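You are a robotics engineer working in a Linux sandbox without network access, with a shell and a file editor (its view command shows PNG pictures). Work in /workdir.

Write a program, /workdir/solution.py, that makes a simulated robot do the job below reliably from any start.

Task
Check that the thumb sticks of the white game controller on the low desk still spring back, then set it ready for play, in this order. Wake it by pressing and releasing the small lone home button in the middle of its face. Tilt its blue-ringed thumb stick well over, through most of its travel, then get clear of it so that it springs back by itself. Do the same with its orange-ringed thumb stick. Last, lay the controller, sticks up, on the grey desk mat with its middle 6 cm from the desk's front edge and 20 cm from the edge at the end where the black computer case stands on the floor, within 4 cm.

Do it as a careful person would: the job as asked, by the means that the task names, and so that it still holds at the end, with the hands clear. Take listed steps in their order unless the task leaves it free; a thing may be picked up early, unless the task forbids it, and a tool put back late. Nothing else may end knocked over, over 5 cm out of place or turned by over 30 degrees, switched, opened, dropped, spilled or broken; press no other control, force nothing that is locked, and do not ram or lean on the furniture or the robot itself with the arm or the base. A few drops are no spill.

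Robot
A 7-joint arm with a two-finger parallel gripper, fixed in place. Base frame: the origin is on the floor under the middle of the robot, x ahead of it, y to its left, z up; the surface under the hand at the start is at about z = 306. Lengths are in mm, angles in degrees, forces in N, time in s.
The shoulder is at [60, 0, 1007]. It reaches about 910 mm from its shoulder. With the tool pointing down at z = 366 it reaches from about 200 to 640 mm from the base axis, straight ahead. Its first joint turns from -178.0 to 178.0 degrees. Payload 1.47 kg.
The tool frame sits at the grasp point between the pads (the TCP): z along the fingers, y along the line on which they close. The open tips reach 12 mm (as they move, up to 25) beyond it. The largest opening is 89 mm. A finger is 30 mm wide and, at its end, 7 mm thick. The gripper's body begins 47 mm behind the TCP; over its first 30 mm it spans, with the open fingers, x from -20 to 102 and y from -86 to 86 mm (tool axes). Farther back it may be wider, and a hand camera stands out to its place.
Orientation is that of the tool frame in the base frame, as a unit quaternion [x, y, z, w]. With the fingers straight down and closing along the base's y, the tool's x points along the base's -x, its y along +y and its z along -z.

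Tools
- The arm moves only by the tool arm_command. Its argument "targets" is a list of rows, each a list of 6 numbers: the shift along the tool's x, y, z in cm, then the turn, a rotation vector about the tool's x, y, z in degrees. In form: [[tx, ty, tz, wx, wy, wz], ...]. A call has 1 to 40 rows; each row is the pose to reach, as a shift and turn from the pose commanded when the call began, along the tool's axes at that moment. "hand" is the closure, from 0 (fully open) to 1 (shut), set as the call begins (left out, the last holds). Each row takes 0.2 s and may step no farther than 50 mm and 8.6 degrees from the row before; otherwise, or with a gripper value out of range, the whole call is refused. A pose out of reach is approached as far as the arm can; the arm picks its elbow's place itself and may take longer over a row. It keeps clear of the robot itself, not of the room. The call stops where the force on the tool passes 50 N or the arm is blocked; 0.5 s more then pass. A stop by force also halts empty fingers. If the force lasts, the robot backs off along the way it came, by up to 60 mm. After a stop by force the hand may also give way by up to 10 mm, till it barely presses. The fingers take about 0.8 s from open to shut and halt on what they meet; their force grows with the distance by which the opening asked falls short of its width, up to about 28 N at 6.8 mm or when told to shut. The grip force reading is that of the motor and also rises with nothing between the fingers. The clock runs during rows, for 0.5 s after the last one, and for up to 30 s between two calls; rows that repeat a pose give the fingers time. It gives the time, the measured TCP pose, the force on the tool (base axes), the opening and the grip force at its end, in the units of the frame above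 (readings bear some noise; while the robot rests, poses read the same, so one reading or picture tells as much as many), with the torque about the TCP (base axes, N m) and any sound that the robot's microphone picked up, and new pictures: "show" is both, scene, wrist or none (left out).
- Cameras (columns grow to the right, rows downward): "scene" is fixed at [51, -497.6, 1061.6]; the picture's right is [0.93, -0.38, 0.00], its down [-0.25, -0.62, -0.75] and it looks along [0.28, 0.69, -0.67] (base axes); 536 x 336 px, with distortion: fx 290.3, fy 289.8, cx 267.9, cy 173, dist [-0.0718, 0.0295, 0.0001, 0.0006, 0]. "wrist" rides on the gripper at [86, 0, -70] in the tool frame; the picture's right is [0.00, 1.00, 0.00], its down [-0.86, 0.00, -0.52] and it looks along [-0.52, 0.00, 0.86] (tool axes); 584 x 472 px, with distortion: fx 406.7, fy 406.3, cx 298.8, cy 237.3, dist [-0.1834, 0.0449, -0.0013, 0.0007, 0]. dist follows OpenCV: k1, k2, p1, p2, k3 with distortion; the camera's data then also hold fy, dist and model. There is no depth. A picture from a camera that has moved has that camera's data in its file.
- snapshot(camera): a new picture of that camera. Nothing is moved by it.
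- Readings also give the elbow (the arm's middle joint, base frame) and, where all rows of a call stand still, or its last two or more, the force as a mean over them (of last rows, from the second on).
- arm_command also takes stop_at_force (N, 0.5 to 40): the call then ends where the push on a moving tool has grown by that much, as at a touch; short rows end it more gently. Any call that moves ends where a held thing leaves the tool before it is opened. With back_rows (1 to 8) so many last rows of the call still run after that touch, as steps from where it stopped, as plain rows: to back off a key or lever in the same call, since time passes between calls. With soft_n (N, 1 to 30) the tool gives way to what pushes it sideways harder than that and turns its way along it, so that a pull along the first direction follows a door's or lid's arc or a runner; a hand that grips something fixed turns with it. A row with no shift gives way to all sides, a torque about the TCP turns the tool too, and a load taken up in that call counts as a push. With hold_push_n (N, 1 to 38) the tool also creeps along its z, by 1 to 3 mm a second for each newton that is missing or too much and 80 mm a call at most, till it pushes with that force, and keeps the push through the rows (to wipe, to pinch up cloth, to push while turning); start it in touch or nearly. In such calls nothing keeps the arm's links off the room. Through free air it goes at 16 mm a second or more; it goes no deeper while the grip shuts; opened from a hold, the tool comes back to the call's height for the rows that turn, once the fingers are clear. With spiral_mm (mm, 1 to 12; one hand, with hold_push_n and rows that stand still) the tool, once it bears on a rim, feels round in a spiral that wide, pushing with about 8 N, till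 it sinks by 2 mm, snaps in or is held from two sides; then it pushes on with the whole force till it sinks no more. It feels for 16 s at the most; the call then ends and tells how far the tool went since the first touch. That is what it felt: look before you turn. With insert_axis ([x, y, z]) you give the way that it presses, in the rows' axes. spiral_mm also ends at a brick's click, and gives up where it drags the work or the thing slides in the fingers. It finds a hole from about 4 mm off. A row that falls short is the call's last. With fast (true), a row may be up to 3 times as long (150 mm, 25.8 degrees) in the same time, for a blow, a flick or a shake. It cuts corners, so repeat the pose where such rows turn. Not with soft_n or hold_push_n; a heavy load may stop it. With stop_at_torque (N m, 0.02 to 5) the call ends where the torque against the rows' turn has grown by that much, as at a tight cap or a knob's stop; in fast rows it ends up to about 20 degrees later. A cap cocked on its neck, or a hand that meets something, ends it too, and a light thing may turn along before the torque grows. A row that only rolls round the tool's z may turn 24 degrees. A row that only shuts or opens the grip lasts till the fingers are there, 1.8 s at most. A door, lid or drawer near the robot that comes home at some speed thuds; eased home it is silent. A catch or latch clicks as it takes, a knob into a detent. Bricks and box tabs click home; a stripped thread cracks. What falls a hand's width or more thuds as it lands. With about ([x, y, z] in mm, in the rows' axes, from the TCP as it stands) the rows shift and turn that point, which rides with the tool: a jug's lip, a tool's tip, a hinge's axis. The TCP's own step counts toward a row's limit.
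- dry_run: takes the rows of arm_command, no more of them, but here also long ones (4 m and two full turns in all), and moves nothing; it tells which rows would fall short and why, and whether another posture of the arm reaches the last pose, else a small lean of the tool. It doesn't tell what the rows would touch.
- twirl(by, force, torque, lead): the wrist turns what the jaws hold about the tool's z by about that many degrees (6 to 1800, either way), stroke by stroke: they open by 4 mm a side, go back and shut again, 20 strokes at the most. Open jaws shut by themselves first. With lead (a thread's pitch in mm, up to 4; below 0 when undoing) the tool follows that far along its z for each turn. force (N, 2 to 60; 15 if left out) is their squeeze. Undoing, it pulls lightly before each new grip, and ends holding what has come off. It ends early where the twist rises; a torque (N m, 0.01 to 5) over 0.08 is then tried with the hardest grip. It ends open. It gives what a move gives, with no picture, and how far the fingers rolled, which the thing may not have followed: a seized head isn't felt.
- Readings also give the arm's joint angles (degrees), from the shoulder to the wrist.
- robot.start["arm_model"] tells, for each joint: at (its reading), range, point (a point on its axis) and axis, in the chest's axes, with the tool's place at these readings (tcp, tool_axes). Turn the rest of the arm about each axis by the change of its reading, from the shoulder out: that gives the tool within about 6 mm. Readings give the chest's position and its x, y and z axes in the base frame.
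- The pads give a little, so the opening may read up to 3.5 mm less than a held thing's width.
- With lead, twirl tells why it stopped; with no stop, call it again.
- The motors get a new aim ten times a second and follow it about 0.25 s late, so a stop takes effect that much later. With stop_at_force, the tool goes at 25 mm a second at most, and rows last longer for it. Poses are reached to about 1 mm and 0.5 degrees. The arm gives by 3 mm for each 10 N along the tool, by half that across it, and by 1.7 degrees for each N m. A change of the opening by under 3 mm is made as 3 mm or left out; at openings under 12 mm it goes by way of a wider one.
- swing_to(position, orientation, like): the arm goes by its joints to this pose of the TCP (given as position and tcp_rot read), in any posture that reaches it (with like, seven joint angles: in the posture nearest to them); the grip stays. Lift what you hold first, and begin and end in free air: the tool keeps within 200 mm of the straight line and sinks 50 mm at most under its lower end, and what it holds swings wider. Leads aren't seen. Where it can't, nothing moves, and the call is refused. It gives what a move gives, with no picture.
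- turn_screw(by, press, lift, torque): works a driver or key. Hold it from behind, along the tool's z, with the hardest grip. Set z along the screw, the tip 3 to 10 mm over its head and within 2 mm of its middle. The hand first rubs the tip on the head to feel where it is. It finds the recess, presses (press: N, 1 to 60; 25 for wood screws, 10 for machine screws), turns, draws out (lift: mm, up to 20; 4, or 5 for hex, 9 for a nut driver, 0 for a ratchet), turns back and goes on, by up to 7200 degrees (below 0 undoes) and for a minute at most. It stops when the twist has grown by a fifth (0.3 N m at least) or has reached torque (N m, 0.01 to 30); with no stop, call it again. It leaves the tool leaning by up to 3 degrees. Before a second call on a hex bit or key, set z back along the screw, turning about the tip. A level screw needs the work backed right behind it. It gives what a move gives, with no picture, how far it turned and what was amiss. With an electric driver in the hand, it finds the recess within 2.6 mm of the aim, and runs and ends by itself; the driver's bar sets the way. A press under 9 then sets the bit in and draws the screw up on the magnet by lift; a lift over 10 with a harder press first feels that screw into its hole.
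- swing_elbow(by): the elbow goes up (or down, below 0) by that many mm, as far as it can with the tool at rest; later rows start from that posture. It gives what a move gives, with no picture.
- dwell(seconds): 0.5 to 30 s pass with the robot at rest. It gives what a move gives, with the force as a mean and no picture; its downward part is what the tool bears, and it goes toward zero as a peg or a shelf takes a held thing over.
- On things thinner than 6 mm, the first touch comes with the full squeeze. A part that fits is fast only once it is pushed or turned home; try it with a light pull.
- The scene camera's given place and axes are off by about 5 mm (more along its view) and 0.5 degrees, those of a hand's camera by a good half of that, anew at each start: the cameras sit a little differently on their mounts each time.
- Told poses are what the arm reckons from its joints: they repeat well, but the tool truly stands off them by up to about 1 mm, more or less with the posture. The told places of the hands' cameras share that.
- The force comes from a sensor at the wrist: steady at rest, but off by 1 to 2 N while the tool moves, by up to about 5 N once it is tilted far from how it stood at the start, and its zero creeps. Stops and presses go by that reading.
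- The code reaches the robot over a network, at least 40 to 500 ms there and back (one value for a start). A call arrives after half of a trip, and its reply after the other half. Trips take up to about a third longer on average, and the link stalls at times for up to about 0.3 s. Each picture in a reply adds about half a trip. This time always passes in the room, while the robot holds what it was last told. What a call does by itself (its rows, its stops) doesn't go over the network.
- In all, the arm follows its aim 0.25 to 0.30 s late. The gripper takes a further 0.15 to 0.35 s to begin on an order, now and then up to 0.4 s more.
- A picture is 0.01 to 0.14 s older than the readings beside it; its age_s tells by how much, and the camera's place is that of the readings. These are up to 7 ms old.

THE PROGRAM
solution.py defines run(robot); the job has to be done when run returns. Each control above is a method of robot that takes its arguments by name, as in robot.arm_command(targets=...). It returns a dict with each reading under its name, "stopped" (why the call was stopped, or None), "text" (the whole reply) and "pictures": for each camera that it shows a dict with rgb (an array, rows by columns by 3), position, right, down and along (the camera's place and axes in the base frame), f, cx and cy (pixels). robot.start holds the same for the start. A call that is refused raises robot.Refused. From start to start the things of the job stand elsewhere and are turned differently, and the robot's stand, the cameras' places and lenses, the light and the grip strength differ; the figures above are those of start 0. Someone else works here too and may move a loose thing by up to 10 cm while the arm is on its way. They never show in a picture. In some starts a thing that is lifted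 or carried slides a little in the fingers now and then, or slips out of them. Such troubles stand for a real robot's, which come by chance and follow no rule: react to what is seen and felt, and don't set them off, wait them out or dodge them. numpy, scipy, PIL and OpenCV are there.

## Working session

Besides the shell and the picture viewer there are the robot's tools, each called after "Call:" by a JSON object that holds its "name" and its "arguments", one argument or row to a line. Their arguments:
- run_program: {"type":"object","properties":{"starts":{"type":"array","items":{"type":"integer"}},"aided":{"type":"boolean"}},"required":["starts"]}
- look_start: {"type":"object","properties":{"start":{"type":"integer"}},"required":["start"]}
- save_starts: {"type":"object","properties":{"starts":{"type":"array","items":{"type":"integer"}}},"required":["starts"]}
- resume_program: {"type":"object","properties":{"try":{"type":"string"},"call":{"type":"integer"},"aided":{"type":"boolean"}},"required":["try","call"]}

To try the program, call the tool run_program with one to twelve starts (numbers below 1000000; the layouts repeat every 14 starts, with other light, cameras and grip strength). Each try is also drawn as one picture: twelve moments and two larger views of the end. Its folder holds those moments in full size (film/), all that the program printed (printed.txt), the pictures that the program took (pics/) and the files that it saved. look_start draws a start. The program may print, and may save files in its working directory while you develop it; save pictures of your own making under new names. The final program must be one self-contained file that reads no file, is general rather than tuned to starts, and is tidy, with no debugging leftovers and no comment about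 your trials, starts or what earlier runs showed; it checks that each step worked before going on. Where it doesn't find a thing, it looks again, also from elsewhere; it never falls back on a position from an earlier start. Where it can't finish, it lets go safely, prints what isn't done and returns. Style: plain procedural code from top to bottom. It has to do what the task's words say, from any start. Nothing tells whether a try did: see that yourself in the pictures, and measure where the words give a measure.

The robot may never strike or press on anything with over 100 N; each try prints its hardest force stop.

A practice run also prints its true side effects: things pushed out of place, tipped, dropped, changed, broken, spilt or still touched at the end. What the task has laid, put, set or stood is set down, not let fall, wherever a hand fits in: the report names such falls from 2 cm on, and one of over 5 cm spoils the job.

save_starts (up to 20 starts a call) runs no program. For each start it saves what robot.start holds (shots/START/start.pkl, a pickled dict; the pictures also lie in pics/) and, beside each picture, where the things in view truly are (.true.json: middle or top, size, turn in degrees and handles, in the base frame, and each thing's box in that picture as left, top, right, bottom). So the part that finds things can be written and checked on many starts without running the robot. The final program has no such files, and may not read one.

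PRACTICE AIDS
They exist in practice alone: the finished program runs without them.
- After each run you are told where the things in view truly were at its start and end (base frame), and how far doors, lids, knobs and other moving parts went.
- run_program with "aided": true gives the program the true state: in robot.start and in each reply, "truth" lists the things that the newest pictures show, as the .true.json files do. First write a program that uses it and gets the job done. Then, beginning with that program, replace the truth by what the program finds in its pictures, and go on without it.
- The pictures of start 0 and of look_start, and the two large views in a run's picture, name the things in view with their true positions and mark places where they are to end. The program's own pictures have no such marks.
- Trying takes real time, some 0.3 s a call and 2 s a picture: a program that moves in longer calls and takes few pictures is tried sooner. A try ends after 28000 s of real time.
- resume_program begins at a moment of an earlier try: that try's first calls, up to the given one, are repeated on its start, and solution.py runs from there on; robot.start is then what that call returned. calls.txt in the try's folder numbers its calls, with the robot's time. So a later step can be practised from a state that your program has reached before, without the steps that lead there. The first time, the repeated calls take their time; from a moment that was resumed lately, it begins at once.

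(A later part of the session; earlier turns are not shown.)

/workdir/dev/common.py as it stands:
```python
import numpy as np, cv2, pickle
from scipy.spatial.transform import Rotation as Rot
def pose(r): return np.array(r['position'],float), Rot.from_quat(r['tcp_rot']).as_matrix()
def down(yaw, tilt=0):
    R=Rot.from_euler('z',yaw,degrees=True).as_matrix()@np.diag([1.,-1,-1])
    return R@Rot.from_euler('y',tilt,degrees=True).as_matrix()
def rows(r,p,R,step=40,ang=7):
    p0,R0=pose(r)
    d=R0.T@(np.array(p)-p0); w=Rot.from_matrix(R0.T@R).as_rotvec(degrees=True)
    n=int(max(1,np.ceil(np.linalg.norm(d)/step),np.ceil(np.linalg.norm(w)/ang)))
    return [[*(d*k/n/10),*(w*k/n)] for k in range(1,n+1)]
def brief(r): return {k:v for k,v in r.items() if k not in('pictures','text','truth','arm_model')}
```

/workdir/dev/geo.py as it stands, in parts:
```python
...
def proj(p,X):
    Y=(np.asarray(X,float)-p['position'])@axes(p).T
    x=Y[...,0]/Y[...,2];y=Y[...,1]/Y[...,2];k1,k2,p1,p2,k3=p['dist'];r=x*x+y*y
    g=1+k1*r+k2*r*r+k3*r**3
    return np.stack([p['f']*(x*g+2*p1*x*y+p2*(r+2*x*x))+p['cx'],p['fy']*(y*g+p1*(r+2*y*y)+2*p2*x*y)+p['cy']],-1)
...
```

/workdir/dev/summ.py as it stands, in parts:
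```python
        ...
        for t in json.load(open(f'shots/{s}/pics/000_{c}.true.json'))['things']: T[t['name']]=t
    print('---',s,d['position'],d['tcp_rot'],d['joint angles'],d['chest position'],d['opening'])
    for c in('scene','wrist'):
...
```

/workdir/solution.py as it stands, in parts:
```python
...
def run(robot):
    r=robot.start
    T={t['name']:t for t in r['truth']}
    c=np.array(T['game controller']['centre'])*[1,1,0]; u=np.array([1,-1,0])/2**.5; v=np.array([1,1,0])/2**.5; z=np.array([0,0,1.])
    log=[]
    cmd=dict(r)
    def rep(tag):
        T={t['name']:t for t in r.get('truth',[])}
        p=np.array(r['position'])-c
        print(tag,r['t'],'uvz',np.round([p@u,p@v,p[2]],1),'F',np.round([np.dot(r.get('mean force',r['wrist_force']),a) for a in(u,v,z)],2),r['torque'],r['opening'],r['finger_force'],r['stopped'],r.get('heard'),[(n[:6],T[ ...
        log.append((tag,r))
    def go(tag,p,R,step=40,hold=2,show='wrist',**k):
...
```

```bash
cd /workdir; cut -c1-230 runs/004_start11/printed.txt
```

```text
a 1.3 uvz [-2.000e-01 -2.060e+01  5.201e+02] F [-0.09  0.29 -0.37] [0.0, 0.0, 0.0] 88.7 0.0 None None [('contro', -0.0), ('blue t', -0.0), ('orange', -0.0)] [([480.0, 163.0, 330.0], 0, -45.0)]
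b 5.8 uvz [-1.000e-01 -2.000e+01  5.202e+02] F [-0.2   0.1   0.01] [-0.03, -0.02, 0.0] 88.7 0.1 None None [('contro', -0.0), ('blue t', -0.0), ('orange', -0.0)] [([480.0, 163.0, 330.0], 0, -45.0)]
c 10.5 uvz [-3.000e-01 -2.010e+01  5.201e+02] F [-0.06 -0.07 -0.09] [-0.01, 0.01, 0.0] 88.7 0.1 None None [('contro', -0.0), ('blue t', -0.0), ('orange', -0.0)] [([480.0, 163.0, 330.0], 0, -45.0)]
d 12.9 uvz [3.000e-01 1.770e+01 4.299e+02] F [-0.13  0.3  -0.25] [-0.03, -0.01, -0.01] 0.0 23.1 None None [('contro', -0.0), ('blue t', -0.0), ('orange', -0.0)] [([480.0, 163.0, 330.0], 0, -45.0)]
e 14.6 uvz [ -3.3  26.2 389.8] F [-0.06  0.33 -0.28] [-0.04, 0.0, 0.0] 0.0 22.7 None None [('contro', -0.0), ('blue t', -0.0), ('orange', -0.0)] [([480.0, 163.0, 330.0], 0, -45.0)]
press380.0 16.5 uvz [ -3.   26.9 380.2] F [-0.23  0.06 -0.17] [-0.03, -0.01, -0.01] 0.0 22.5 None None [('contro', -0.0), ('blue t', -0.0), ('orange', -0.0)] [([480.0, 163.0, 330.0], 0, -45.0)]
press379.3 18.2 uvz [ -3.2  27.1 379.1] F [-0.11  0.02 -0.04] [-0.01, 0.0, 0.0] 0.0 22.3 None None [('contro', -0.0), ('blue t', -0.0), ('orange', -0.0)] [([480.0, 163.0, 330.0], 0, -45.0)]
press378.6 20.0 uvz [ -3.1  27.2 378.4] F [-0.18  0.01  0.24] [0.0, 0.01, 0.01] 0.0 22.2 None None [('contro', -0.0), ('blue t', -0.0), ('orange', -0.0)] [([480.0, 163.0, 330.0], 0, -45.0)]
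press377.9 21.7 uvz [ -3.1  27.2 378.4] F [-0.19  0.05  0.31] [-0.01, 0.0, 0.01] 0.0 22.1 None None [('contro', -0.0), ('blue t', -0.0), ('orange', -0.0)] [([480.0, 163.0, 330.0], 0, -45.0)]
press377.2 23.4 uvz [ -3.1  27.3 377.5] F [-0.24 -0.07  0.84] [-0.02, -0.02, 0.0] 0.0 21.9 None None [('contro', 0.7), ('blue t', -0.0), ('orange', -0.0)] [([480.0, 163.0, 330.0], 0, -45.0)]
press376.5 25.2 uvz [ -3.   27.2 377. ] F [-0.21 -0.22  1.27] [-0.03, -0.02, 0.0] 0.0 21.3 None click [('contro', 1.3), ('blue t', -0.0), ('orange', -0.0)] [([480.0, 163.0, 330.0], 0, -45.0)]
press375.8 27.0 uvz [ -3.   27.2 376.7] F [-0.3  -0.65  2.49] [-0.01, -0.01, 0.01] 0.0 22.0 None None [('contro', 1.5), ('blue t', -0.0), ('orange', -0.0)] [([480.0, 163.0, 330.0], 0, -45.0)]
press375.1 28.8 uvz [ -3.   27.3 376.6] F [-0.78 -1.59  5.69] [-0.01, 0.02, -0.01] 0.0 21.8 None None [('contro', 1.5), ('blue t', -0.0), ('orange', -0.0)] [([480.0, 163.0, 330.0], 0, -45.0)]
press374.4 30.6 uvz [ -3.   27.3 376.6] F [-0.76 -1.5   5.62] [-0.03, 0.01, 0.0] 0.0 22.4 None None [('contro', 1.5), ('blue t', -0.0), ('orange', -0.0)] [([480.0, 163.0, 330.0], 0, -45.0)]
press373.7 32.3 uvz [ -2.8  27.4 376.6] F [-2.11 -2.    8.41] [-0.02, 0.03, 0.0] 0.0 21.4 None None [('contro', 1.5), ('blue t', -0.0), ('orange', -0.0)] [([480.0, 163.0, 330.0], 0, -45.0)]
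press373.0 34.1 uvz [ -2.8  27.5 376.6] F [-2.02 -1.89  8.28] [-0.02, 0.03, 0.0] 0.0 21.6 None None [('contro', 1.5), ('blue t', -0.0), ('orange', -0.0)] [([480.0, 163.0, 330.0], 0, -45.0)]
up 35.4 uvz [ -2.8  26.4 409.7] F [-0.54 -0.37  0.66] [-0.02, -0.03, 0.0] 0.0 22.3 None None [('contro', -0.0), ('blue t', -0.0), ('orange', -0.0)] [([480.0, 163.0, 330.0], 0, -45.0)]
open 37.5 uvz [2.000e-01 1.760e+01 4.301e+02] F [-0.16  0.05  0.35] [-0.04, 0.01, 0.01] 67.3 0.1 None None [('contro', -0.0), ('blue t', -0.0), ('orange', -0.0)] [([480.0, 163.0, 330.0], 0, -45.0)]
open 39.1 uvz [2.000e-01 1.790e+01 3.799e+02] F [ 0.01  0.33 -0.35] [-0.01, 0.0, -0.01] 67.3 0.0 None None [('contro', -0.0), ('blue t', -0.0), ('orange', -0.0)] [([480.0, 163.0, 330.0], 0, -45.0)]
open 42.4 uvz [  0.4  18.  352.2] F [-0.15  0.02  0.11] [-0.01, 0.0, 0.0] 67.3 0.1 None None [('contro', -0.0), ('blue t', -0.0), ('orange', -0.0)] [([480.0, 163.0, 330.0], 0, -45.0)]
shut 45.2 uvz [  0.9  18.  353.1] F [-0.74  1.35  1.77] [0.0, 0.12, -0.03] 57.1 28.0 None None [('contro', -0.0), ('blue t', -0.0), ('orange', -0.0)] [([480.0, 161.0, 330.0], 0, -45.0)]
lift 47.7 uvz [2.00e-01 1.80e+01 3.62e+02] F [-0.13 -0.08 -2.24] [-0.01, -0.03, -0.01] 57.1 28.0 None None [('contro', -0.0), ('blue t', -0.0), ('orange', -0.0)] [([479.0, 161.0, 339.0], 0, -45.0)]
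back 49.7 uvz [3.000e-01 1.160e+01 3.624e+02] F [-0.28  0.3  -2.26] [-0.06, 0.01, 0.0] 57.1 27.8 None None [('contro', -0.0), ('blue t', -0.0), ('orange', -0.0)] [([474.0, 157.0, 339.0], 0, -45.0)]
carry 54.0 uvz [129.2  11.4 362.1] F [-0.15  0.09 -2.3 ] [-0.02, -0.02, -0.01] 57.1 27.7 None None [('contro', -0.0), ('blue t', -0.0), ('orange', -0.0)] [([565.0, 65.0, 339.0], 0, -45.0)]
in 56.3 uvz [129.2  19.2 361.8] F [-0.25 -0.11 -2.21] [0.0, -0.05, -0.01] 57.1 27.6 None None [('contro', -0.0), ('blue t', -0.0), ('orange', -0.0)] [([571.0, 71.0, 339.0], 0, -45.0)]
down 59.2 uvz [129.1  19.1 353.4] F [ 0.   0.  -2.1] [0.0, 0.0, 0.0] 57.1 27.6 stopped in row 11: the force on the tool changed by as much as was asked; the commanded pose now lies on the row's line, as far along as the tool got N
open 61.5 uvz [129.2  19.4 353.4] F [-0.14  0.07  0.  ] [-0.02, 0.0, -0.01] 67.3 0.1 None None [('contro', -0.0), ('blue t', -0.0), ('orange', -0.0)] [([571.0, 71.0, 330.0], 0, -45.0)]
up 64.3 uvz [128.6  20.6 430.2] F [-0.4   0.05 -0.04] [-0.06, -0.01, 0.0] 67.3 0.2 None None [('contro', -0.0), ('blue t', -0.0), ('orange', -0.0)] [([571.0, 71.0, 330.0], 0, -45.0)]
up 66.5 uvz [199.9 -19.4 519.8] F [-0.3  -0.17  0.19] [-0.03, -0.02, 0.0] 88.7 0.0 None None [('contro', -0.0), ('blue t', -0.0), ('orange', -0.0)] [([571.0, 71.0, 330.0], 0, -45.0)]
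up 68.5 uvz [300.  -19.2 540. ] F [ 0.    0.04 -0.01] [-0.01, -0.03, 0.0] 88.7 0.0 None None [('contro', -0.0), ('blue t', -0.0), ('orange', -0.0)] [([571.0, 71.0, 330.0], 0, -45.0)]
up 70.5 uvz [200.  -19.  539.5] F [-0.14 -0.33  0.27] [0.02, 0.0, 0.0] 88.7 0.0 None None [('contro', -0.0), ('blue t', -0.0), ('orange', -0.0)] [([571.0, 71.0, 330.0], 0, -45.0)]
```

```bash
cd /workdir; python3 - <<'E'
import pickle,cv2,numpy as np
L=pickle.load(open('runs/004_start11/log.pkl','rb'))
print([(i,t) for i,(t,r) in enumerate(L)])
ks=[19,20,23,27,29,30]
I=[L[k][1]['pictures']['wrist']['rgb'].copy() for k in ks]
for k,i in zip(ks,I): cv2.putText(i,str(k),(5,25),0,1,(255,255,0),2)
cv2.imwrite('dev/a.png',np.vstack([np.hstack(I[j*3:j*3+3]) for j in range(2)])[...,::-1])
L=pickle.load(open('runs/003_start11/log.pkl','rb'))
ks=[9,16,20,24,27,34,38,42]
I=[cv2.resize(L[k][1]['pictures']['wrist']['rgb'][250:360,195:305],None,fx=4,fy=4,interpolation=cv2.INTER_CUBIC) for k in ks]
cv2.imwrite('dev/b.png',np.vstack([np.hstack(I[j*4:j*4+4]) for j in range(2)])[...,::-1])
E
```

```text
[(0, 'a'), (1, 'b'), (2, 'c'), (3, 'd'), (4, 'e'), (5, 'press380.0'), (6, 'press379.3'), (7, 'press378.6'), (8, 'press377.9'), (9, 'press377.2'), (10, 'press376.5'), (11, 'press375.8'), (12, 'press375.1'), (13, 'press374.4'), (14, 'press373.7'), (15, 'press373.0'), (16, 'up'), (17, 'open'), (18, 'open'), (19, 'open'), (20, 'shut'), (21, 'lift'), (22, 'back'), (23, 'carry'), (24, 'in'), (25, 'down'), (26, 'open'), (27, 'up'), (28, 'up'), (29, 'up'), (30, 'up')]
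```

View /workdir/dev/a.png

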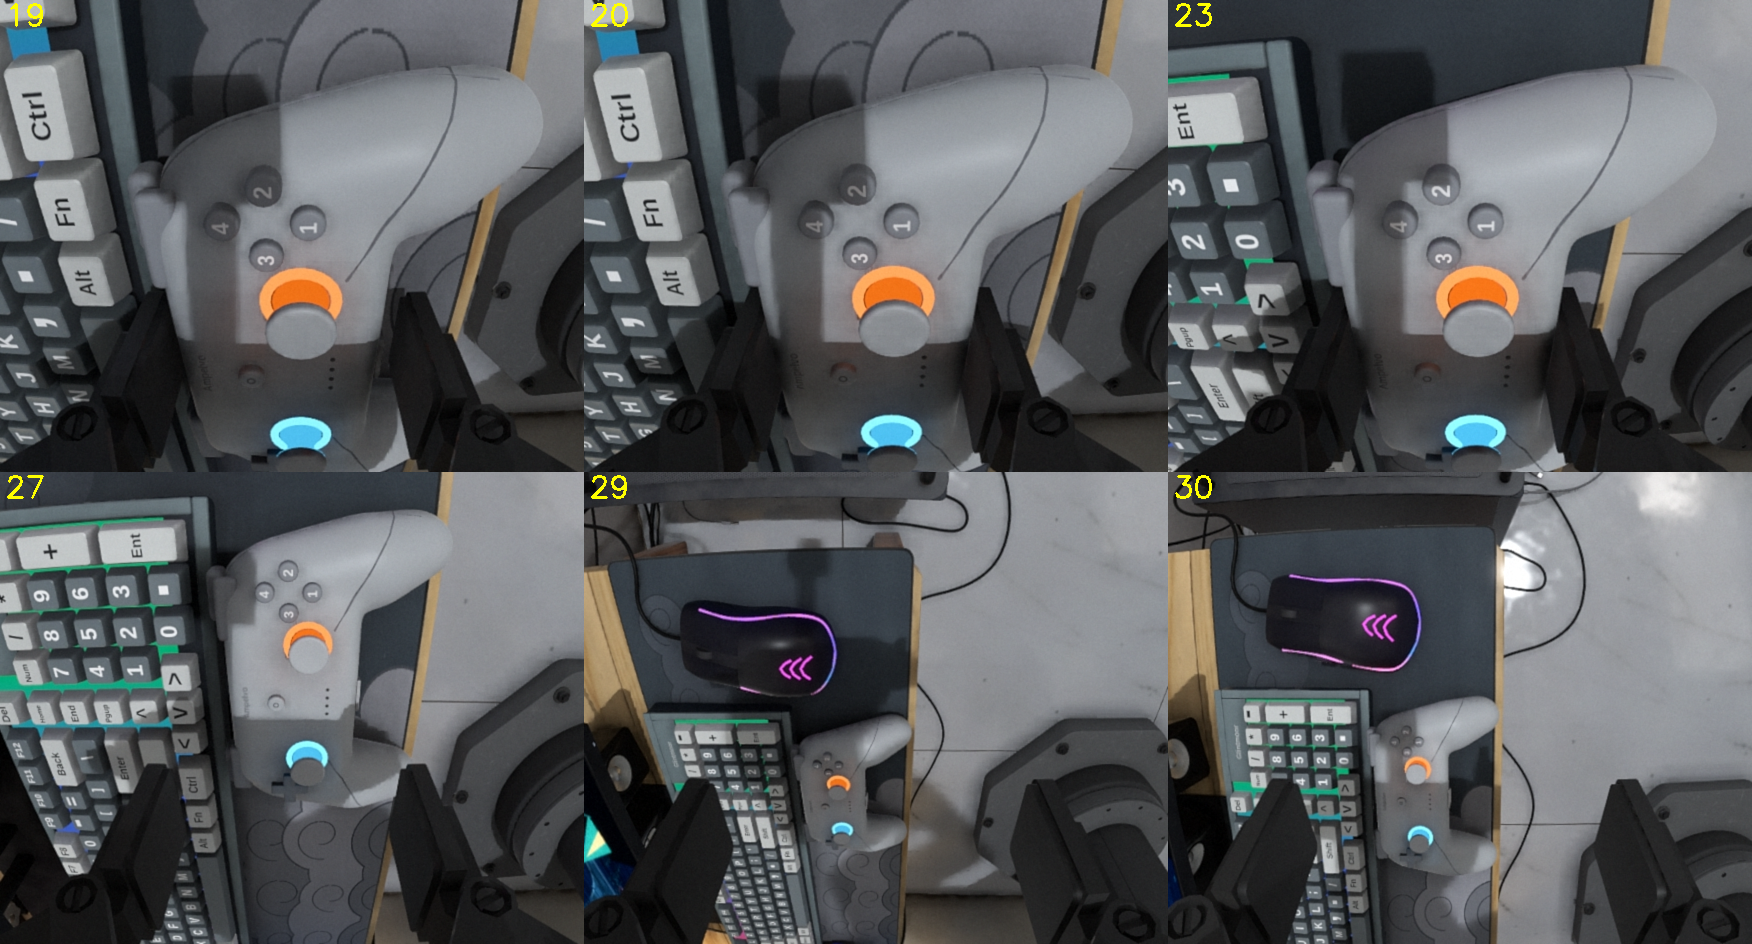

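View /workdir/dev/b.png

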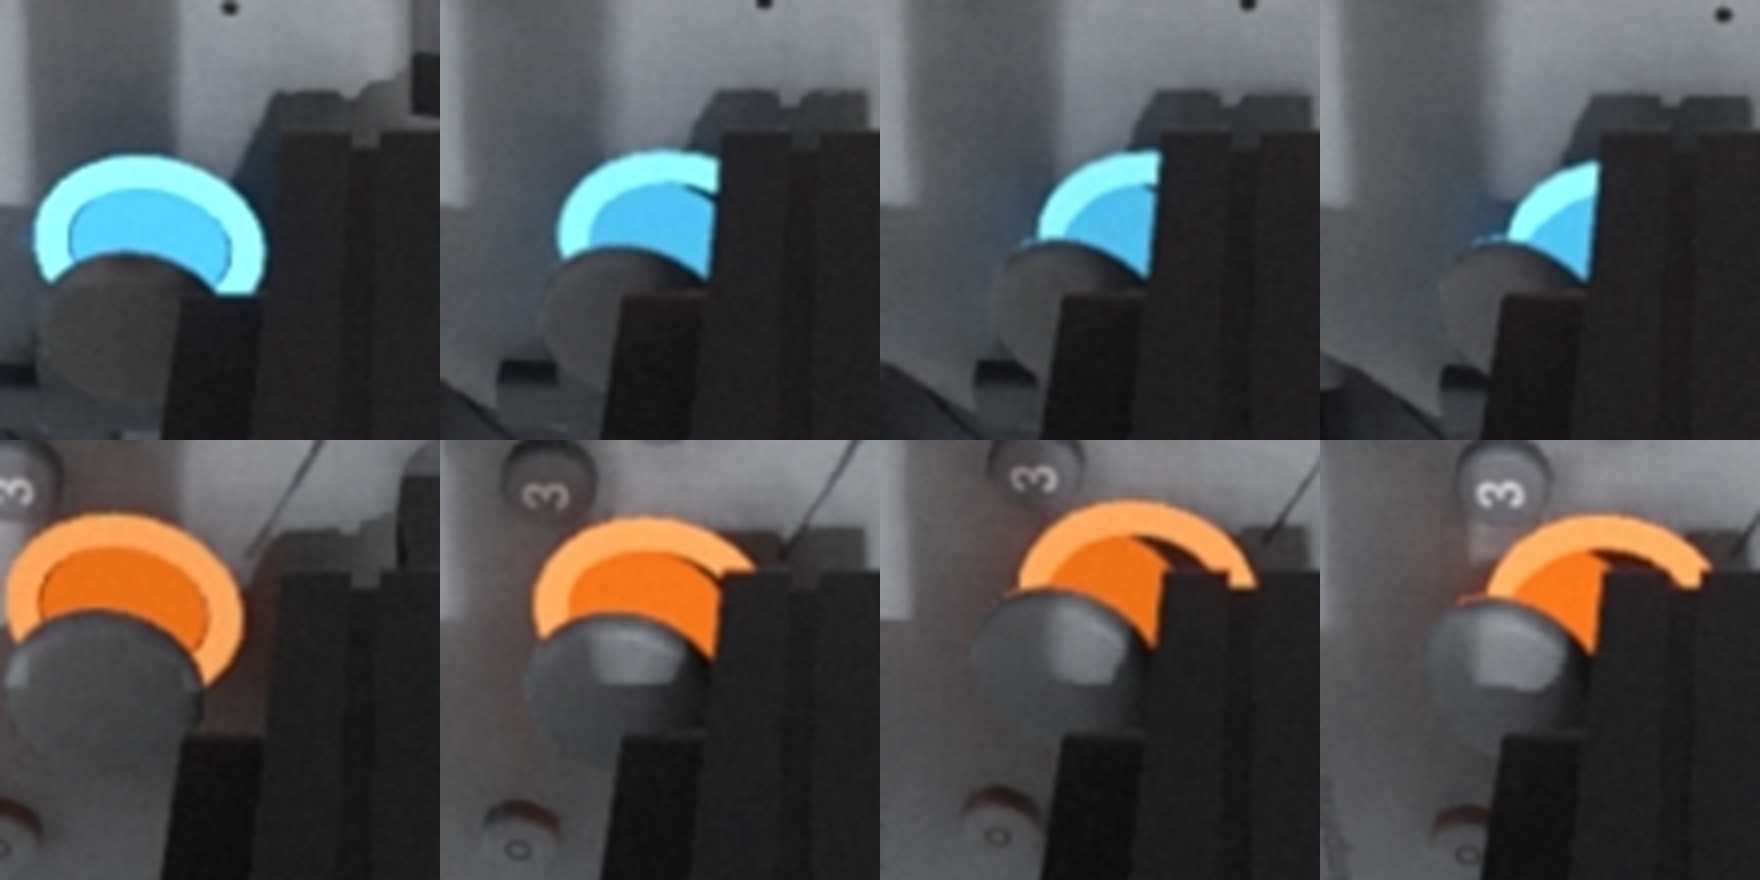

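Call:
{"name": "save_starts", "arguments": {
  "starts": [14,15,16,17,18,19,20,21,22,23,24,25,26,27,28,29,30,31,32,33]
}}

```text
shots/14: start.pkl, pics/000_scene.true.json, pics/000_wrist.true.json
shots/15: start.pkl, pics/000_scene.true.json, pics/000_wrist.true.json
shots/16: start.pkl, pics/000_scene.true.json, pics/000_wrist.true.json
shots/17: start.pkl, pics/000_scene.true.json, pics/000_wrist.true.json
shots/18: start.pkl, pics/000_scene.true.json, pics/000_wrist.true.json
shots/19: start.pkl, pics/000_scene.true.json, pics/000_wrist.true.json
shots/20: start.pkl, pics/000_scene.true.json, pics/000_wrist.true.json
shots/21: start.pkl, pics/000_scene.true.json, pics/000_wrist.true.json
shots/22: start.pkl, pics/000_scene.true.json, pics/000_wrist.true.json
shots/23: start.pkl, pics/000_scene.true.json, pics/000_wrist.true.json
shots/24: start.pkl, pics/000_scene.true.json, pics/000_wrist.true.json
shots/25: start.pkl, pics/000_scene.true.json, pics/000_wrist.true.json
shots/26: start.pkl, pics/000_scene.true.json, pics/000_wrist.true.json
shots/27: start.pkl, pics/000_scene.true.json, pics/000_wrist.true.json
shots/28: start.pkl, pics/000_scene.true.json, pics/000_wrist.true.json
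shots/29: start.pkl, pics/000_scene.true.json, pics/000_wrist.true.json
shots/30: start.pkl, pics/000_scene.true.json, pics/000_wrist.true.json
shots/31: start.pkl, pics/000_scene.true.json, pics/000_wrist.true.json
shots/32: start.pkl, pics/000_scene.true.json, pics/000_wrist.true.json
shots/33: start.pkl, pics/000_scene.true.json, pics/000_wrist.true.json
```

Call:
{"name": "save_starts", "arguments": {
  "starts": [34,35,36,37,38,39,40,41,42,43,44,45,46,47,48,49,50,51,52,53]
}}

```text
shots/34: start.pkl, pics/000_scene.true.json, pics/000_wrist.true.json
shots/35: start.pkl, pics/000_scene.true.json, pics/000_wrist.true.json
shots/36: start.pkl, pics/000_scene.true.json, pics/000_wrist.true.json
shots/37: start.pkl, pics/000_scene.true.json, pics/000_wrist.true.json
shots/38: start.pkl, pics/000_scene.true.json, pics/000_wrist.true.json
shots/39: start.pkl, pics/000_scene.true.json, pics/000_wrist.true.json
shots/40: start.pkl, pics/000_scene.true.json, pics/000_wrist.true.json
shots/41: start.pkl, pics/000_scene.true.json, pics/000_wrist.true.json
shots/42: start.pkl, pics/000_scene.true.json, pics/000_wrist.true.json
shots/43: start.pkl, pics/000_scene.true.json, pics/000_wrist.true.json
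shots/44: start.pkl, pics/000_scene.true.json, pics/000_wrist.true.json
shots/45: start.pkl, pics/000_scene.true.json, pics/000_wrist.true.json
shots/46: start.pkl, pics/000_scene.true.json, pics/000_wrist.true.json
shots/47: start.pkl, pics/000_scene.true.json, pics/000_wrist.true.json
shots/48: start.pkl, pics/000_scene.true.json, pics/000_wrist.true.json
shots/49: start.pkl, pics/000_scene.true.json, pics/000_wrist.true.json
shots/50: start.pkl, pics/000_scene.true.json, pics/000_wrist.true.json
shots/51: start.pkl, pics/000_scene.true.json, pics/000_wrist.true.json
shots/52: start.pkl, pics/000_scene.true.json, pics/000_wrist.true.json
shots/53: start.pkl, pics/000_scene.true.json, pics/000_wrist.true.json
```

```bash
cd /workdir; cat > dev/load.py <<'E'
import pickle,json,glob,os,numpy as np
def shots():
    for s in sorted(int(x) for x in os.listdir('/workdir/shots')):
        d=pickle.load(open(f'/workdir/shots/{s}/start.pkl','rb'));T={}
        for c in('scene','wrist'):
            for t in json.load(open(f'/workdir/shots/{s}/pics/000_{c}.true.json'))['things']: T[t['name']]=t
        yield s,d,T
E
python3 - <<'E'
import sys; sys.path.insert(0,'dev')
from geo import *
from load import *
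ims=[]
for s,d,T in shots():
    t=T.get('game controller')
    p=d['pictures']['scene']
    print(s,t and (t['centre'],t['yaw']),d['position'],d['joint angles'][4:],p['position'],p['f'],p['rgb'].shape, d['pictures']['wrist']['f'])
    if not t: continue
    q=proj(p,np.array(t['centre'])+[0,0,20]).astype(int)
    im=cv2.copyMakeBorder(p['rgb'],50,50,50,50,cv2.BORDER_CONSTANT)[q[1]+20:q[1]+80,q[0]+15:q[0]+85]
    im=cv2.resize(im,(210,180),interpolation=cv2.INTER_NEAREST); cv2.putText(im,str(s),(5,20),0,.7,(255,255,0),2); ims.append(im)
ims+= [ims[0]*0]*9
cv2.imwrite('dev/a.png',np.vstack([np.hstack(ims[j*9:j*9+9]) for j in range(6)])[...,::-1])
E
```

```text
0 ([445.0, 127.0, 330.0], -45.0) [411.9, 326.5, 631.5] [-4.8, 15.8, -133.6] [  51.  -497.6 1061.6] 290.3 (336, 536, 3) 406.7
1 ([445.0, 198.0, 330.0], -45.0) [216.7, 396.6, 639.1] [-25.9, 11.3, -91.9] [ 400.1 -497.1  902. ] 232.6 (336, 536, 3) 406.7
2 ([480.0, 163.0, 330.0], -45.0) [434.6, -160.7, 605.8] [57.3, 11.4, 112.7] [ 222.7 -498.7  902.1] 264.5 (336, 536, 3) 406.7
3 ([445.0, 127.0, 330.0], -45.0) [223.2, 365.2, 569.9] [-72.2, 11.9, -58.3] [ 219.9 -647.4  901.6] 232.3 (336, 536, 3) 406.7
4 ([445.0, 198.0, 330.0], -45.0) [255.1, 414.5, 564.5] [-46.7, 12.4, -80.0] [399.9 498.  901.1] 273.0 (336, 536, 3) 406.7
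5 ([480.0, 163.0, 330.0], -45.0) [248.0, 351.8, 583.0] [-68.7, 11.7, -65.1] [399.5 498.9 900.7] 235.5 (336, 536, 3) 406.7
6 ([445.0, 127.0, 330.0], -45.0) [482.6, -82.7, 587.4] [46.6, 9.9, 133.0] [ 219.4 -648.1 1061. ] 284.9 (336, 536, 3) 406.7
7 ([445.0, 198.0, 330.0], -45.0) [440.3, -102.9, 584.6] [70.6, 11.9, 110.2] [  52.1 -497.5 1062.6] 275.5 (336, 536, 3) 406.7
8 ([480.0, 163.0, 330.0], -45.0) [345.1, 295.7, 634.8] [-42.4, 11.6, -101.7] [  51.9 -497.7 1062.1] 263.5 (336, 536, 3) 406.7
9 ([445.0, 127.0, 330.0], -45.0) [276.4, 267.7, 601.8] [-84.7, 10.6, -62.2] [  49.9 -496.7  902.8] 235.6 (336, 536, 3) 406.7
10 ([445.0, 198.0, 330.0], -45.0) [238.5, 398.9, 576.5] [-48.3, 10.5, -76.9] [400.7 498.7 900.7] 252.8 (336, 536, 3) 406.7
11 ([480.0, 163.0, 330.0], -45.0) [465.0, 128.0, 544.1] [-67.2, 11.9, -111.0] [ 219.6 -498.3 1060.9] 245.7 (336, 536, 3) 406.7
12 ([445.0, 198.0, 330.0], -45.0) [431.8, 33.0, 555.3] [-87.7, 13.6, -106.9] [  49.8 -498.6 1060.8] 237.5 (336, 536, 3) 406.7
13 ([480.0, 163.0, 330.0], -45.0) [243.3, 356.0, 562.4] [-74.2, 12.3, -60.0] [398.7 498.6 901. ] 255.6 (336, 536, 3) 406.7
14 ([445.0, 127.0, 330.0], -45.0) [496.8, 96.5, 587.6] [-48.4, 13.5, -131.1] [  52.5 -499.6 1061.4] 260.7 (336, 536, 3) 406.7
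15 ([445.0, 198.0, 330.0], -45.0) [384.6, 91.8, 612.0] [-85.8, 13.0, -97.6] [222.  498.6 901.4] 288.7 (336, 536, 3) 406.7
16 ([480.0, 163.0, 330.0], -45.0) [242.7, 404.1, 629.8] [-10.6, 11.0, -106.4] [398.6 498.4 901.2] 222.0 (336, 536, 3) 406.7
17 ([445.0, 127.0, 330.0], -45.0) [418.1, -198.8, 624.8] [48.4, 11.7, 114.0] [  49.5 -647.3  901.7] 231.7 (336, 536, 3) 406.7
18 ([445.0, 198.0, 330.0], -45.0) [421.8, -105.3, 591.1] [73.4, 9.6, 106.0] [ 222.2  499.2 1061.3] 259.7 (336, 536, 3) 406.7
19 ([480.0, 163.0, 330.0], -45.0) [399.6, 177.6, 609.0] [-67.0, 11.6, -100.6] [ 221.9 -647.4  902.5] 224.8 (336, 536, 3) 406.7
20 ([445.0, 127.0, 330.0], -45.0) [420.6, 68.3, 588.6] [-84.0, 15.5, -105.2] [ 222.7 -648.4  902.2] 279.0 (336, 536, 3) 406.7
21 ([445.0, 198.0, 330.0], -45.0) [342.8, 377.5, 570.7] [-32.2, 11.9, -102.6] [  52.5 -497.9 1062.7] 274.1 (336, 536, 3) 406.7
22 ([480.0, 163.0, 330.0], -45.0) [240.0, 432.3, 585.5] [-28.2, 11.9, -91.4] [399.6 496.5 900.1] 260.5 (336, 536, 3) 406.7
23 ([445.0, 127.0, 330.0], -45.0) [397.8, 290.4, 574.9] [-47.3, 11.5, -103.4] [  49.1 -498.1 1061.1] 219.8 (336, 536, 3) 406.7
24 ([445.0, 198.0, 330.0], -45.0) [330.3, 215.4, 566.0] [-7.8, -10.1, -134.8] [399.4 497.7 901.4] 226.7 (336, 536, 3) 406.7
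25 ([480.0, 163.0, 330.0], -45.0) [312.0, 295.3, 593.5] [-69.4, 11.1, -76.5] [  50.5 -646.6  903.3] 262.6 (336, 536, 3) 406.7
26 ([445.0, 198.0, 330.0], -45.0) [480.6, -86.8, 573.2] [61.6, 13.7, 121.7] [ 219.7  498.1 1061. ] 273.2 (336, 536, 3) 406.7
27 ([480.0, 163.0, 330.0], -45.0) [368.8, 198.3, 642.2] [-60.9, 11.5, -100.6] [ 222.4 -498.2  902. ] 294.9 (336, 536, 3) 406.7
28 ([445.0, 127.0, 330.0], -45.0) [432.0, -202.8, 636.9] [42.4, 13.9, 119.4] [  50.5 -497.1 1062. ] 294.3 (336, 536, 3) 406.7
29 ([445.0, 198.0, 330.0], -45.0) [350.7, 348.2, 590.6] [-36.3, 11.6, -102.5] [ 222.2 -497.3  903.2] 244.4 (336, 536, 3) 406.7
30 ([480.0, 163.0, 330.0], -45.0) [230.2, 375.8, 554.5] [-69.7, 11.5, -60.6] [398.8 498.3 901.1] 220.3 (336, 536, 3) 406.7
31 ([445.0, 127.0, 330.0], -45.0) [451.0, -106.3, 603.7] [59.9, 11.7, 119.2] [ 219.1 -648.  1061.2] 245.1 (336, 536, 3) 406.7
32 ([445.0, 198.0, 330.0], -45.0) [441.3, 180.6, 595.7] [-59.3, 13.8, -109.8] [  51.8 -497.9 1061.7] 278.4 (336, 536, 3) 406.7
33 ([480.0, 163.0, 330.0], -45.0) [416.3, 242.2, 566.9] [-60.4, 12.5, -99.8] [ 222.9 -498.4 1062.7] 217.0 (336, 536, 3) 406.7
34 ([445.0, 127.0, 330.0], -45.0) [363.8, -207.5, 644.4] [60.1, 12.0, 99.7] [  50.2 -497.4  901.5] 240.8 (336, 536, 3) 406.7
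35 ([445.0, 198.0, 330.0], -45.0) [423.2, 153.1, 625.8] [-53.4, 10.6, -116.2] [222.6 499.7 901.5] 243.1 (336, 536, 3) 406.7
36 ([480.0, 163.0, 330.0], -45.0) [406.9, -191.1, 548.4] [75.9, 9.3, 91.4] [ 400.7  498.2 1061. ] 282.7 (336, 536, 3) 406.7
37 ([445.0, 127.0, 330.0], -45.0) [309.7, 226.2, 548.2] [-5.1, -13.2, -133.3] [  49.8 -498.  1061. ] 260.1 (336, 536, 3) 406.7
38 ([445.0, 198.0, 330.0], -45.0) [457.8, 162.2, 586.2] [-55.3, 12.5, -115.8] [ 222.2  499.6 1061.2] 234.6 (336, 536, 3) 406.7
39 ([480.0, 163.0, 330.0], -45.0) [472.9, 220.8, 582.4] [-27.4, 11.5, -131.3] [  49.7 -497.5 1061.5] 241.4 (336, 536, 3) 406.7
40 ([445.0, 198.0, 330.0], -45.0) [428.7, -19.3, 585.0] [-80.0, 11.3, -120.5] [ 220.  -647.4  901.7] 232.8 (336, 536, 3) 406.7
41 ([480.0, 163.0, 330.0], -45.0) [465.2, -200.9, 555.0] [49.7, 11.6, 115.8] [  52.5 -649.6  901.5] 239.0 (336, 536, 3) 406.7
42 ([445.0, 127.0, 330.0], -45.0) [397.0, 341.6, 626.1] [-2.7, 15.3, -132.5] [  52.3 -497.7 1062.6] 236.8 (336, 536, 3) 406.7
43 ([445.0, 198.0, 330.0], -45.0) [427.3, -117.7, 603.0] [67.5, 11.2, 109.9] [  50.1 -497.4  901.6] 230.9 (336, 536, 3) 406.7
44 ([480.0, 163.0, 330.0], -45.0) [433.2, 24.8, 574.0] [-79.8, 10.0, -113.2] [ 219.2 -497.3  901.8] 252.9 (336, 536, 3) 406.7
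45 ([445.0, 127.0, 330.0], -45.0) [277.2, 332.7, 580.1] [-70.0, 11.5, -68.9] [  51.4 -497.9  901.6] 231.0 (336, 536, 3) 406.7
46 ([445.0, 198.0, 330.0], -45.0) [356.9, 243.3, 578.2] [-77.0, 12.2, -81.0] [ 221.9 -498.3  901.6] 222.9 (336, 536, 3) 406.7
47 ([480.0, 163.0, 330.0], -45.0) [460.7, -109.4, 548.5] [71.3, 12.3, 110.0] [398.  498.1 901.8] 202.3 (336, 536, 3) 406.7
48 ([445.0, 127.0, 330.0], -45.0) [356.8, 113.3, 586.0] [-30.0, -12.6, -133.0] [  52.4 -647.6 1063.4] 232.9 (336, 536, 3) 406.7
49 ([445.0, 198.0, 330.0], -45.0) [364.7, 339.3, 555.1] [-44.0, 10.6, -98.4] [  49.5 -496.6  903.2] 200.1 (336, 536, 3) 406.7
50 ([480.0, 163.0, 330.0], -45.0) [272.7, 357.9, 568.1] [-64.8, 11.5, -70.8] [401.7 497.9 901.6] 194.9 (336, 536, 3) 406.7
51 ([445.0, 127.0, 330.0], -45.0) [419.6, 242.3, 641.5] [-23.4, 12.2, -128.3] [  51.3 -498.1 1061.3] 271.9 (336, 536, 3) 406.7
52 ([445.0, 198.0, 330.0], -45.0) [261.4, 376.9, 546.9] [-66.2, 12.3, -67.5] [ 402.1 -648.   901.8] 205.5 (336, 536, 3) 406.7
53 ([480.0, 163.0, 330.0], -45.0) [471.4, 6.6, 596.4] [-59.1, 11.9, -133.9] [401.7 498.3 901.3] 250.0 (336, 536, 3) 406.7
```

View /workdir/dev/a.png

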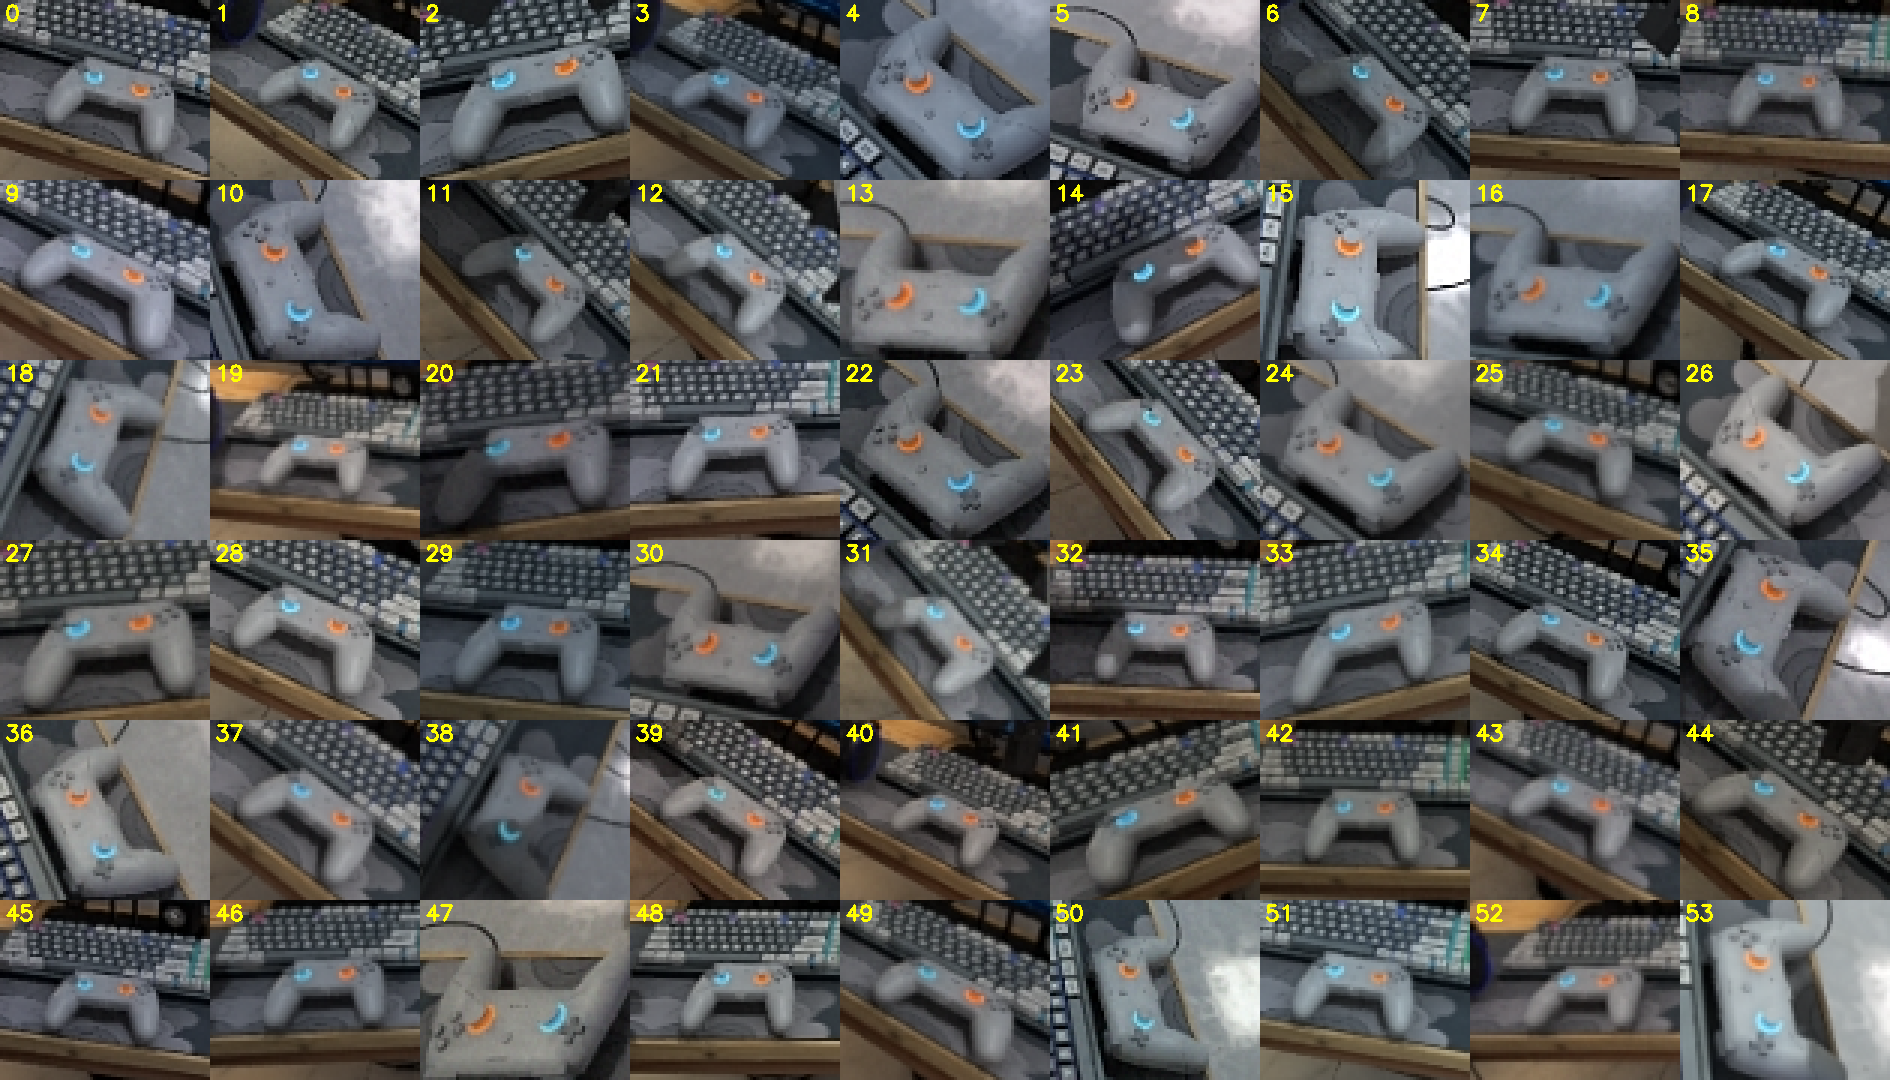

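```bash
cd /workdir; cat dev/common.py > solution.py; cat >> solution.py <<'E'
def run(robot):
    r=robot.start
    T={t['name']:t for t in r['truth']}
    c=np.array(T['game controller']['centre'])*[1,1,0]; u=np.array([1,-1,0])/2**.5; v=np.array([1,1,0])/2**.5; z=np.array([0,0,1.])
    cmd=dict(r)
    def rep(tag):
        T={t['name']:t for t in r.get('truth',[])}
        p=np.array(r['position'])-c
        print(tag,r['t'],'uvz',np.round([p@u,p@v,p[2]],1),'F',np.round([np.dot(r.get('mean force',r['wrist_force']),a) for a in(u,v,z)],2),r['stopped'],r.get('heard'),[(n[:16],T[n]['now']) for n in T if 'home' in n or 'stick' in n])
    def go(tag,p,R,step=40,hold=2,show='none',**k):
        nonlocal r,cmd
        rr=rows(cmd,p,R,step)
        r=robot.arm_command(targets=rr+rr[-1:]*hold,show=show,**k)
        cmd=dict(position=p,tcp_rot=Rot.from_matrix(R).as_quat()) if not r['stopped'] else r
        rep(tag)
    P=lambda a,b,h:c+a*u+b*v+h*z
    go('a',P(0,-20,520),down(180))
    go('b',P(0,-20,520),down(70))
    go('c',P(0,-20,520),down(315))
    D=down(315)@Rot.from_euler('yx',[-18,-14],degrees=True).as_matrix()
    corners=np.array([[a,b,25] for a in(-15,15) for b in(-7,7)])@D.T
    low=corners[np.argmin(corners[:,2])]; print(np.round(corners@np.array([u,v,z]).T,1))
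    go('d',P(0,27,400)-low,D,hand=1,show='wrist')
    go('d',P(0,27,362)-low,D,hand=1)
    for h in np.arange(356,346.9,-.75):
        go('press%.1f'%h,P(0,27,h)-low,D,hold=4)
        if r['mean force'][2]>5: break
    go('up',P(0,27,400)-low,D)
E
```

```text
(no output)
```

Call:
{"name": "run_program", "arguments": {
  "starts": [11],
  "aided": true
}}

```text
start 11: the program ran to its end; ended at 36 s after 18 calls; force stops 0; side effects: none; picture: runs/007_start11/film.png
truly, at the start (base frame, mm): controller home button middle [499.0, 182.0, 351.0], slid to -0.0 (shut 0.0, open 2.0); blue thumb stick middle [468.0, 194.0, 360.0], turned to -0.0 degrees (shut 0.0, open 22.0); orange thumb stick middle [508.0, 154.0, 360.0], turned to -0.0 degrees (shut 0.0, open 22.0); game controller middle [480.0, 163.0, 330.0], turned -45.0 degrees; desk mat top [594.0, 50.0, 309.0], turned -45.0 degrees; controller one button middle [522.0, 137.0, 351.0], slid to -0.0 (shut 0.0, open 2.0); controller three button middle [523.0, 149.0, 351.0], slid to -0.0 (shut 0.0, open 2.0); controller two button middle [534.0, 138.0, 351.0], slid to -0.0 (shut 0.0, open 2.0); controller four button middle [535.0, 150.0, 351.0], slid to -0.0 (shut 0.0, open 2.0); direction pad middle [461.0, 213.0, 351.0], slid to -0.0 (shut 0.0, open 2.0); next bumper middle [541.0, 167.0, 346.0], slid to -0.0 (shut 0.0, open 1.0); back bumper middle [484.0, 223.0, 346.0], slid to -0.0 (shut 0.0, open 1.0); brake trigger middle [485.0, 230.0, 337.0], slid to -0.0 (shut 0.0, open 4.0); second alt key middle [548.0, 202.0, 332.0], slid to -0.0 (shut 0.0, open 4.0); function key middle [564.0, 185.0, 332.0], slid to -0.0 (shut 0.0, open 4.0); monitor screen middle [616.0, 319.0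, 524.0], turned to -0.0 degrees (shut -4.0, open 15.0)
truly, at the end (base frame, mm): controller home button middle [499.0, 182.0, 351.0], slid to -0.0 (shut 0.0, open 2.0); blue thumb stick middle [468.0, 194.0, 360.0], turned to 0.1 degrees (shut 0.0, open 22.0); orange thumb stick middle [508.0, 154.0, 360.0], turned to -0.0 degrees (shut 0.0, open 22.0); game controller middle [480.0, 163.0, 330.0], turned -45.0 degrees; desk mat top [594.0, 50.0, 309.0], turned -45.0 degrees; direction pad middle [461.0, 213.0, 351.0], slid to -0.0 (shut 0.0, open 2.0); back bumper middle [484.0, 223.0, 346.0], slid to -0.0 (shut 0.0, open 1.0); controller three button middle [523.0, 149.0, 351.0], slid to -0.0 (shut 0.0, open 2.0); controller four button middle [535.0, 150.0, 351.0], slid to -0.0 (shut 0.0, open 2.0); controller one button middle [522.0, 137.0, 351.0], slid to -0.0 (shut 0.0, open 2.0); next bumper middle [541.0, 167.0, 346.0], slid to -0.0 (shut 0.0, open 1.0); controller two button middle [535.0, 138.0, 351.0], slid to -0.0 (shut 0.0, open 2.0); brake trigger middle [485.0, 230.0, 337.0], slid to -0.0 (shut 0.0, open 4.0); throttle trigger middle [547.0, 168.0, 337.0], slid to -0.0 (shut 0.0, open 4.0); second alt key middle [548.0, 202.0, 332.0], slid to -0.0 (shut 0.0, open 4.0); space key middle [499.0, 252.0, 332.0], slid to -0.0 (shut 0.0, open 4.0)
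truly, parts that move: controller home button slides from 0 (shut) to 2 (open) mm: -0 at the start, -0 to 1.5 on the way, -0 at the end; blue thumb stick turns from 0 (shut) to 22 (open) degrees: -0 at the start, -0 to 3.6 on the way, 0.1 at the end; orange thumb stick turns from 0 (shut) to 22 (open) degrees: -0 at the start, -0 to -0 on the way, -0 at the end; controller one button slides from 0 (shut) to 2 (open) mm: -0 at the start, -0 to -0 on the way, -0 at the end; controller three button slides from 0 (shut) to 2 (open) mm: -0 at the start, -0 to -0 on the way, -0 at the end; controller two button slides from 0 (shut) to 2 (open) mm: -0 at the start, -0 to -0 on the way, -0 at the end; controller four button slides from 0 (shut) to 2 (open) mm: -0 at the start, -0 to -0 on the way, -0 at the end; direction pad slides from 0 (shut) to 2 (open) mm: -0 at the start, -0 to -0 on the way, -0 at the end
05] None None [('controller home ', -0.0), ('blue thumb stick', -0.0), ('orange thumb sti', -0.0)]
[[-22.    2.2 -20.3]
 [-22.  -11.4 -16.9]
 [  6.5  -0.1 -29.3]
 [  6.5 -13.7 -25.9]]
d 12.2 uvz [ -6.2  27.2 429.4] F [-0.68  0.55 -0.4 ] None None [('controller home ', -0.0), ('blue thumb stick', -0.0), ('orange thumb sti', -0.0)]
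d 13.7 uvz [ -6.2  27.  391.7] F [-0.33  0.55 -0.69] None None [('controller home ', -0.0), ('blue thumb stick', -0.0), ('orange thumb sti', -0.0)]
press356.0 15.4 uvz [ -6.3  26.7 385.5] F [-0.26  0.35 -0.17] None None [('controller home ', -0.0), ('blue thumb stick', -0.0), ('orange thumb sti', -0.0)]
press355.2 17.2 uvz [ -6.3  26.7 384.5] F [-0.33  0.38 -0.21] None None [('controller home ', -0.0), ('blue thumb stick', -0.0), ('orange thumb sti', -0.0)]
press354.5 18.9 uvz [ -6.2  26.7 383.5] F [-0.27  0.37 -0.03] None None [('controller home ', -0.0), ('blue thumb stick', -0.0), ('orange thumb sti', -0.0)]
press353.8 20.7 uvz [ -6.3  26.7 383.4] F [-0.28  0.34  0.  ] None None [('controller home ', -0.0), ('blue thumb stick', -0.0), ('orange thumb sti', -0.0)]
press353.0 22.4 uvz [ -6.3  26.8 382.3] F [-0.29  0.4   0.01] None None [('controller home ', -0.0), ('blue thumb stick', -0.0), ('orange thumb sti', -0.0)]
press352.2 24.1 uvz [ -6.2  27.1 381.6] F [-0.27  0.64  0.38] None None [('controller home ', 0.3), ('blue thumb stick', -0.0), ('orange thumb sti', -0.0)]
press351.5 26.0 uvz [ -6.3  26.9 380.9] F [-0.52  0.15  1.51] None None [('controller home ', 0.8), ('blue thumb stick', 0.4), ('orange thumb sti', -0.0)]
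press350.8 27.7 uvz [ -6.3  27.2 380.7] F [-0.69  0.22  2.43] None click [('controller home ', 1.0), ('blue thumb stick', 1.1), ('orange thumb sti', -0.0)]
press350.0 29.5 uvz [ -6.2  27.2 380.7] F [-0.61  0.52  2.45] None None [('controller home ', 1.0), ('blue thumb stick', 1.1), ('orange thumb sti', -0.0)]
press349.2 31.2 uvz [ -6.1  28.  380.1] F [-0.46  0.53  4.74] None None [('controller home ', 1.5), ('blue thumb stick', 3.0), ('orange thumb sti', -0.0)]
press348.5 33.0 uvz [ -6.1  28.  380. ] F [-0.37  0.62  4.78] None None [('controller home ', 1.5), ('blue thumb stick', 3.0), ('orange thumb sti', -0.0)]
press347.8 34.8 uvz [ -6.1  28.1 379.7] F [-0.7  -0.02  7.25] None None [('controller home ', 1.5), ('blue thumb stick', 3.6), ('orange thumb sti', -0.0)]
up 36.4 uvz [ -6.9  26.9 429.1] F [-0.68  0.06  0.38] None None [('controller home ', -0.0), ('blue thumb stick', 0.1), ('orange thumb sti', -0.0)]
```

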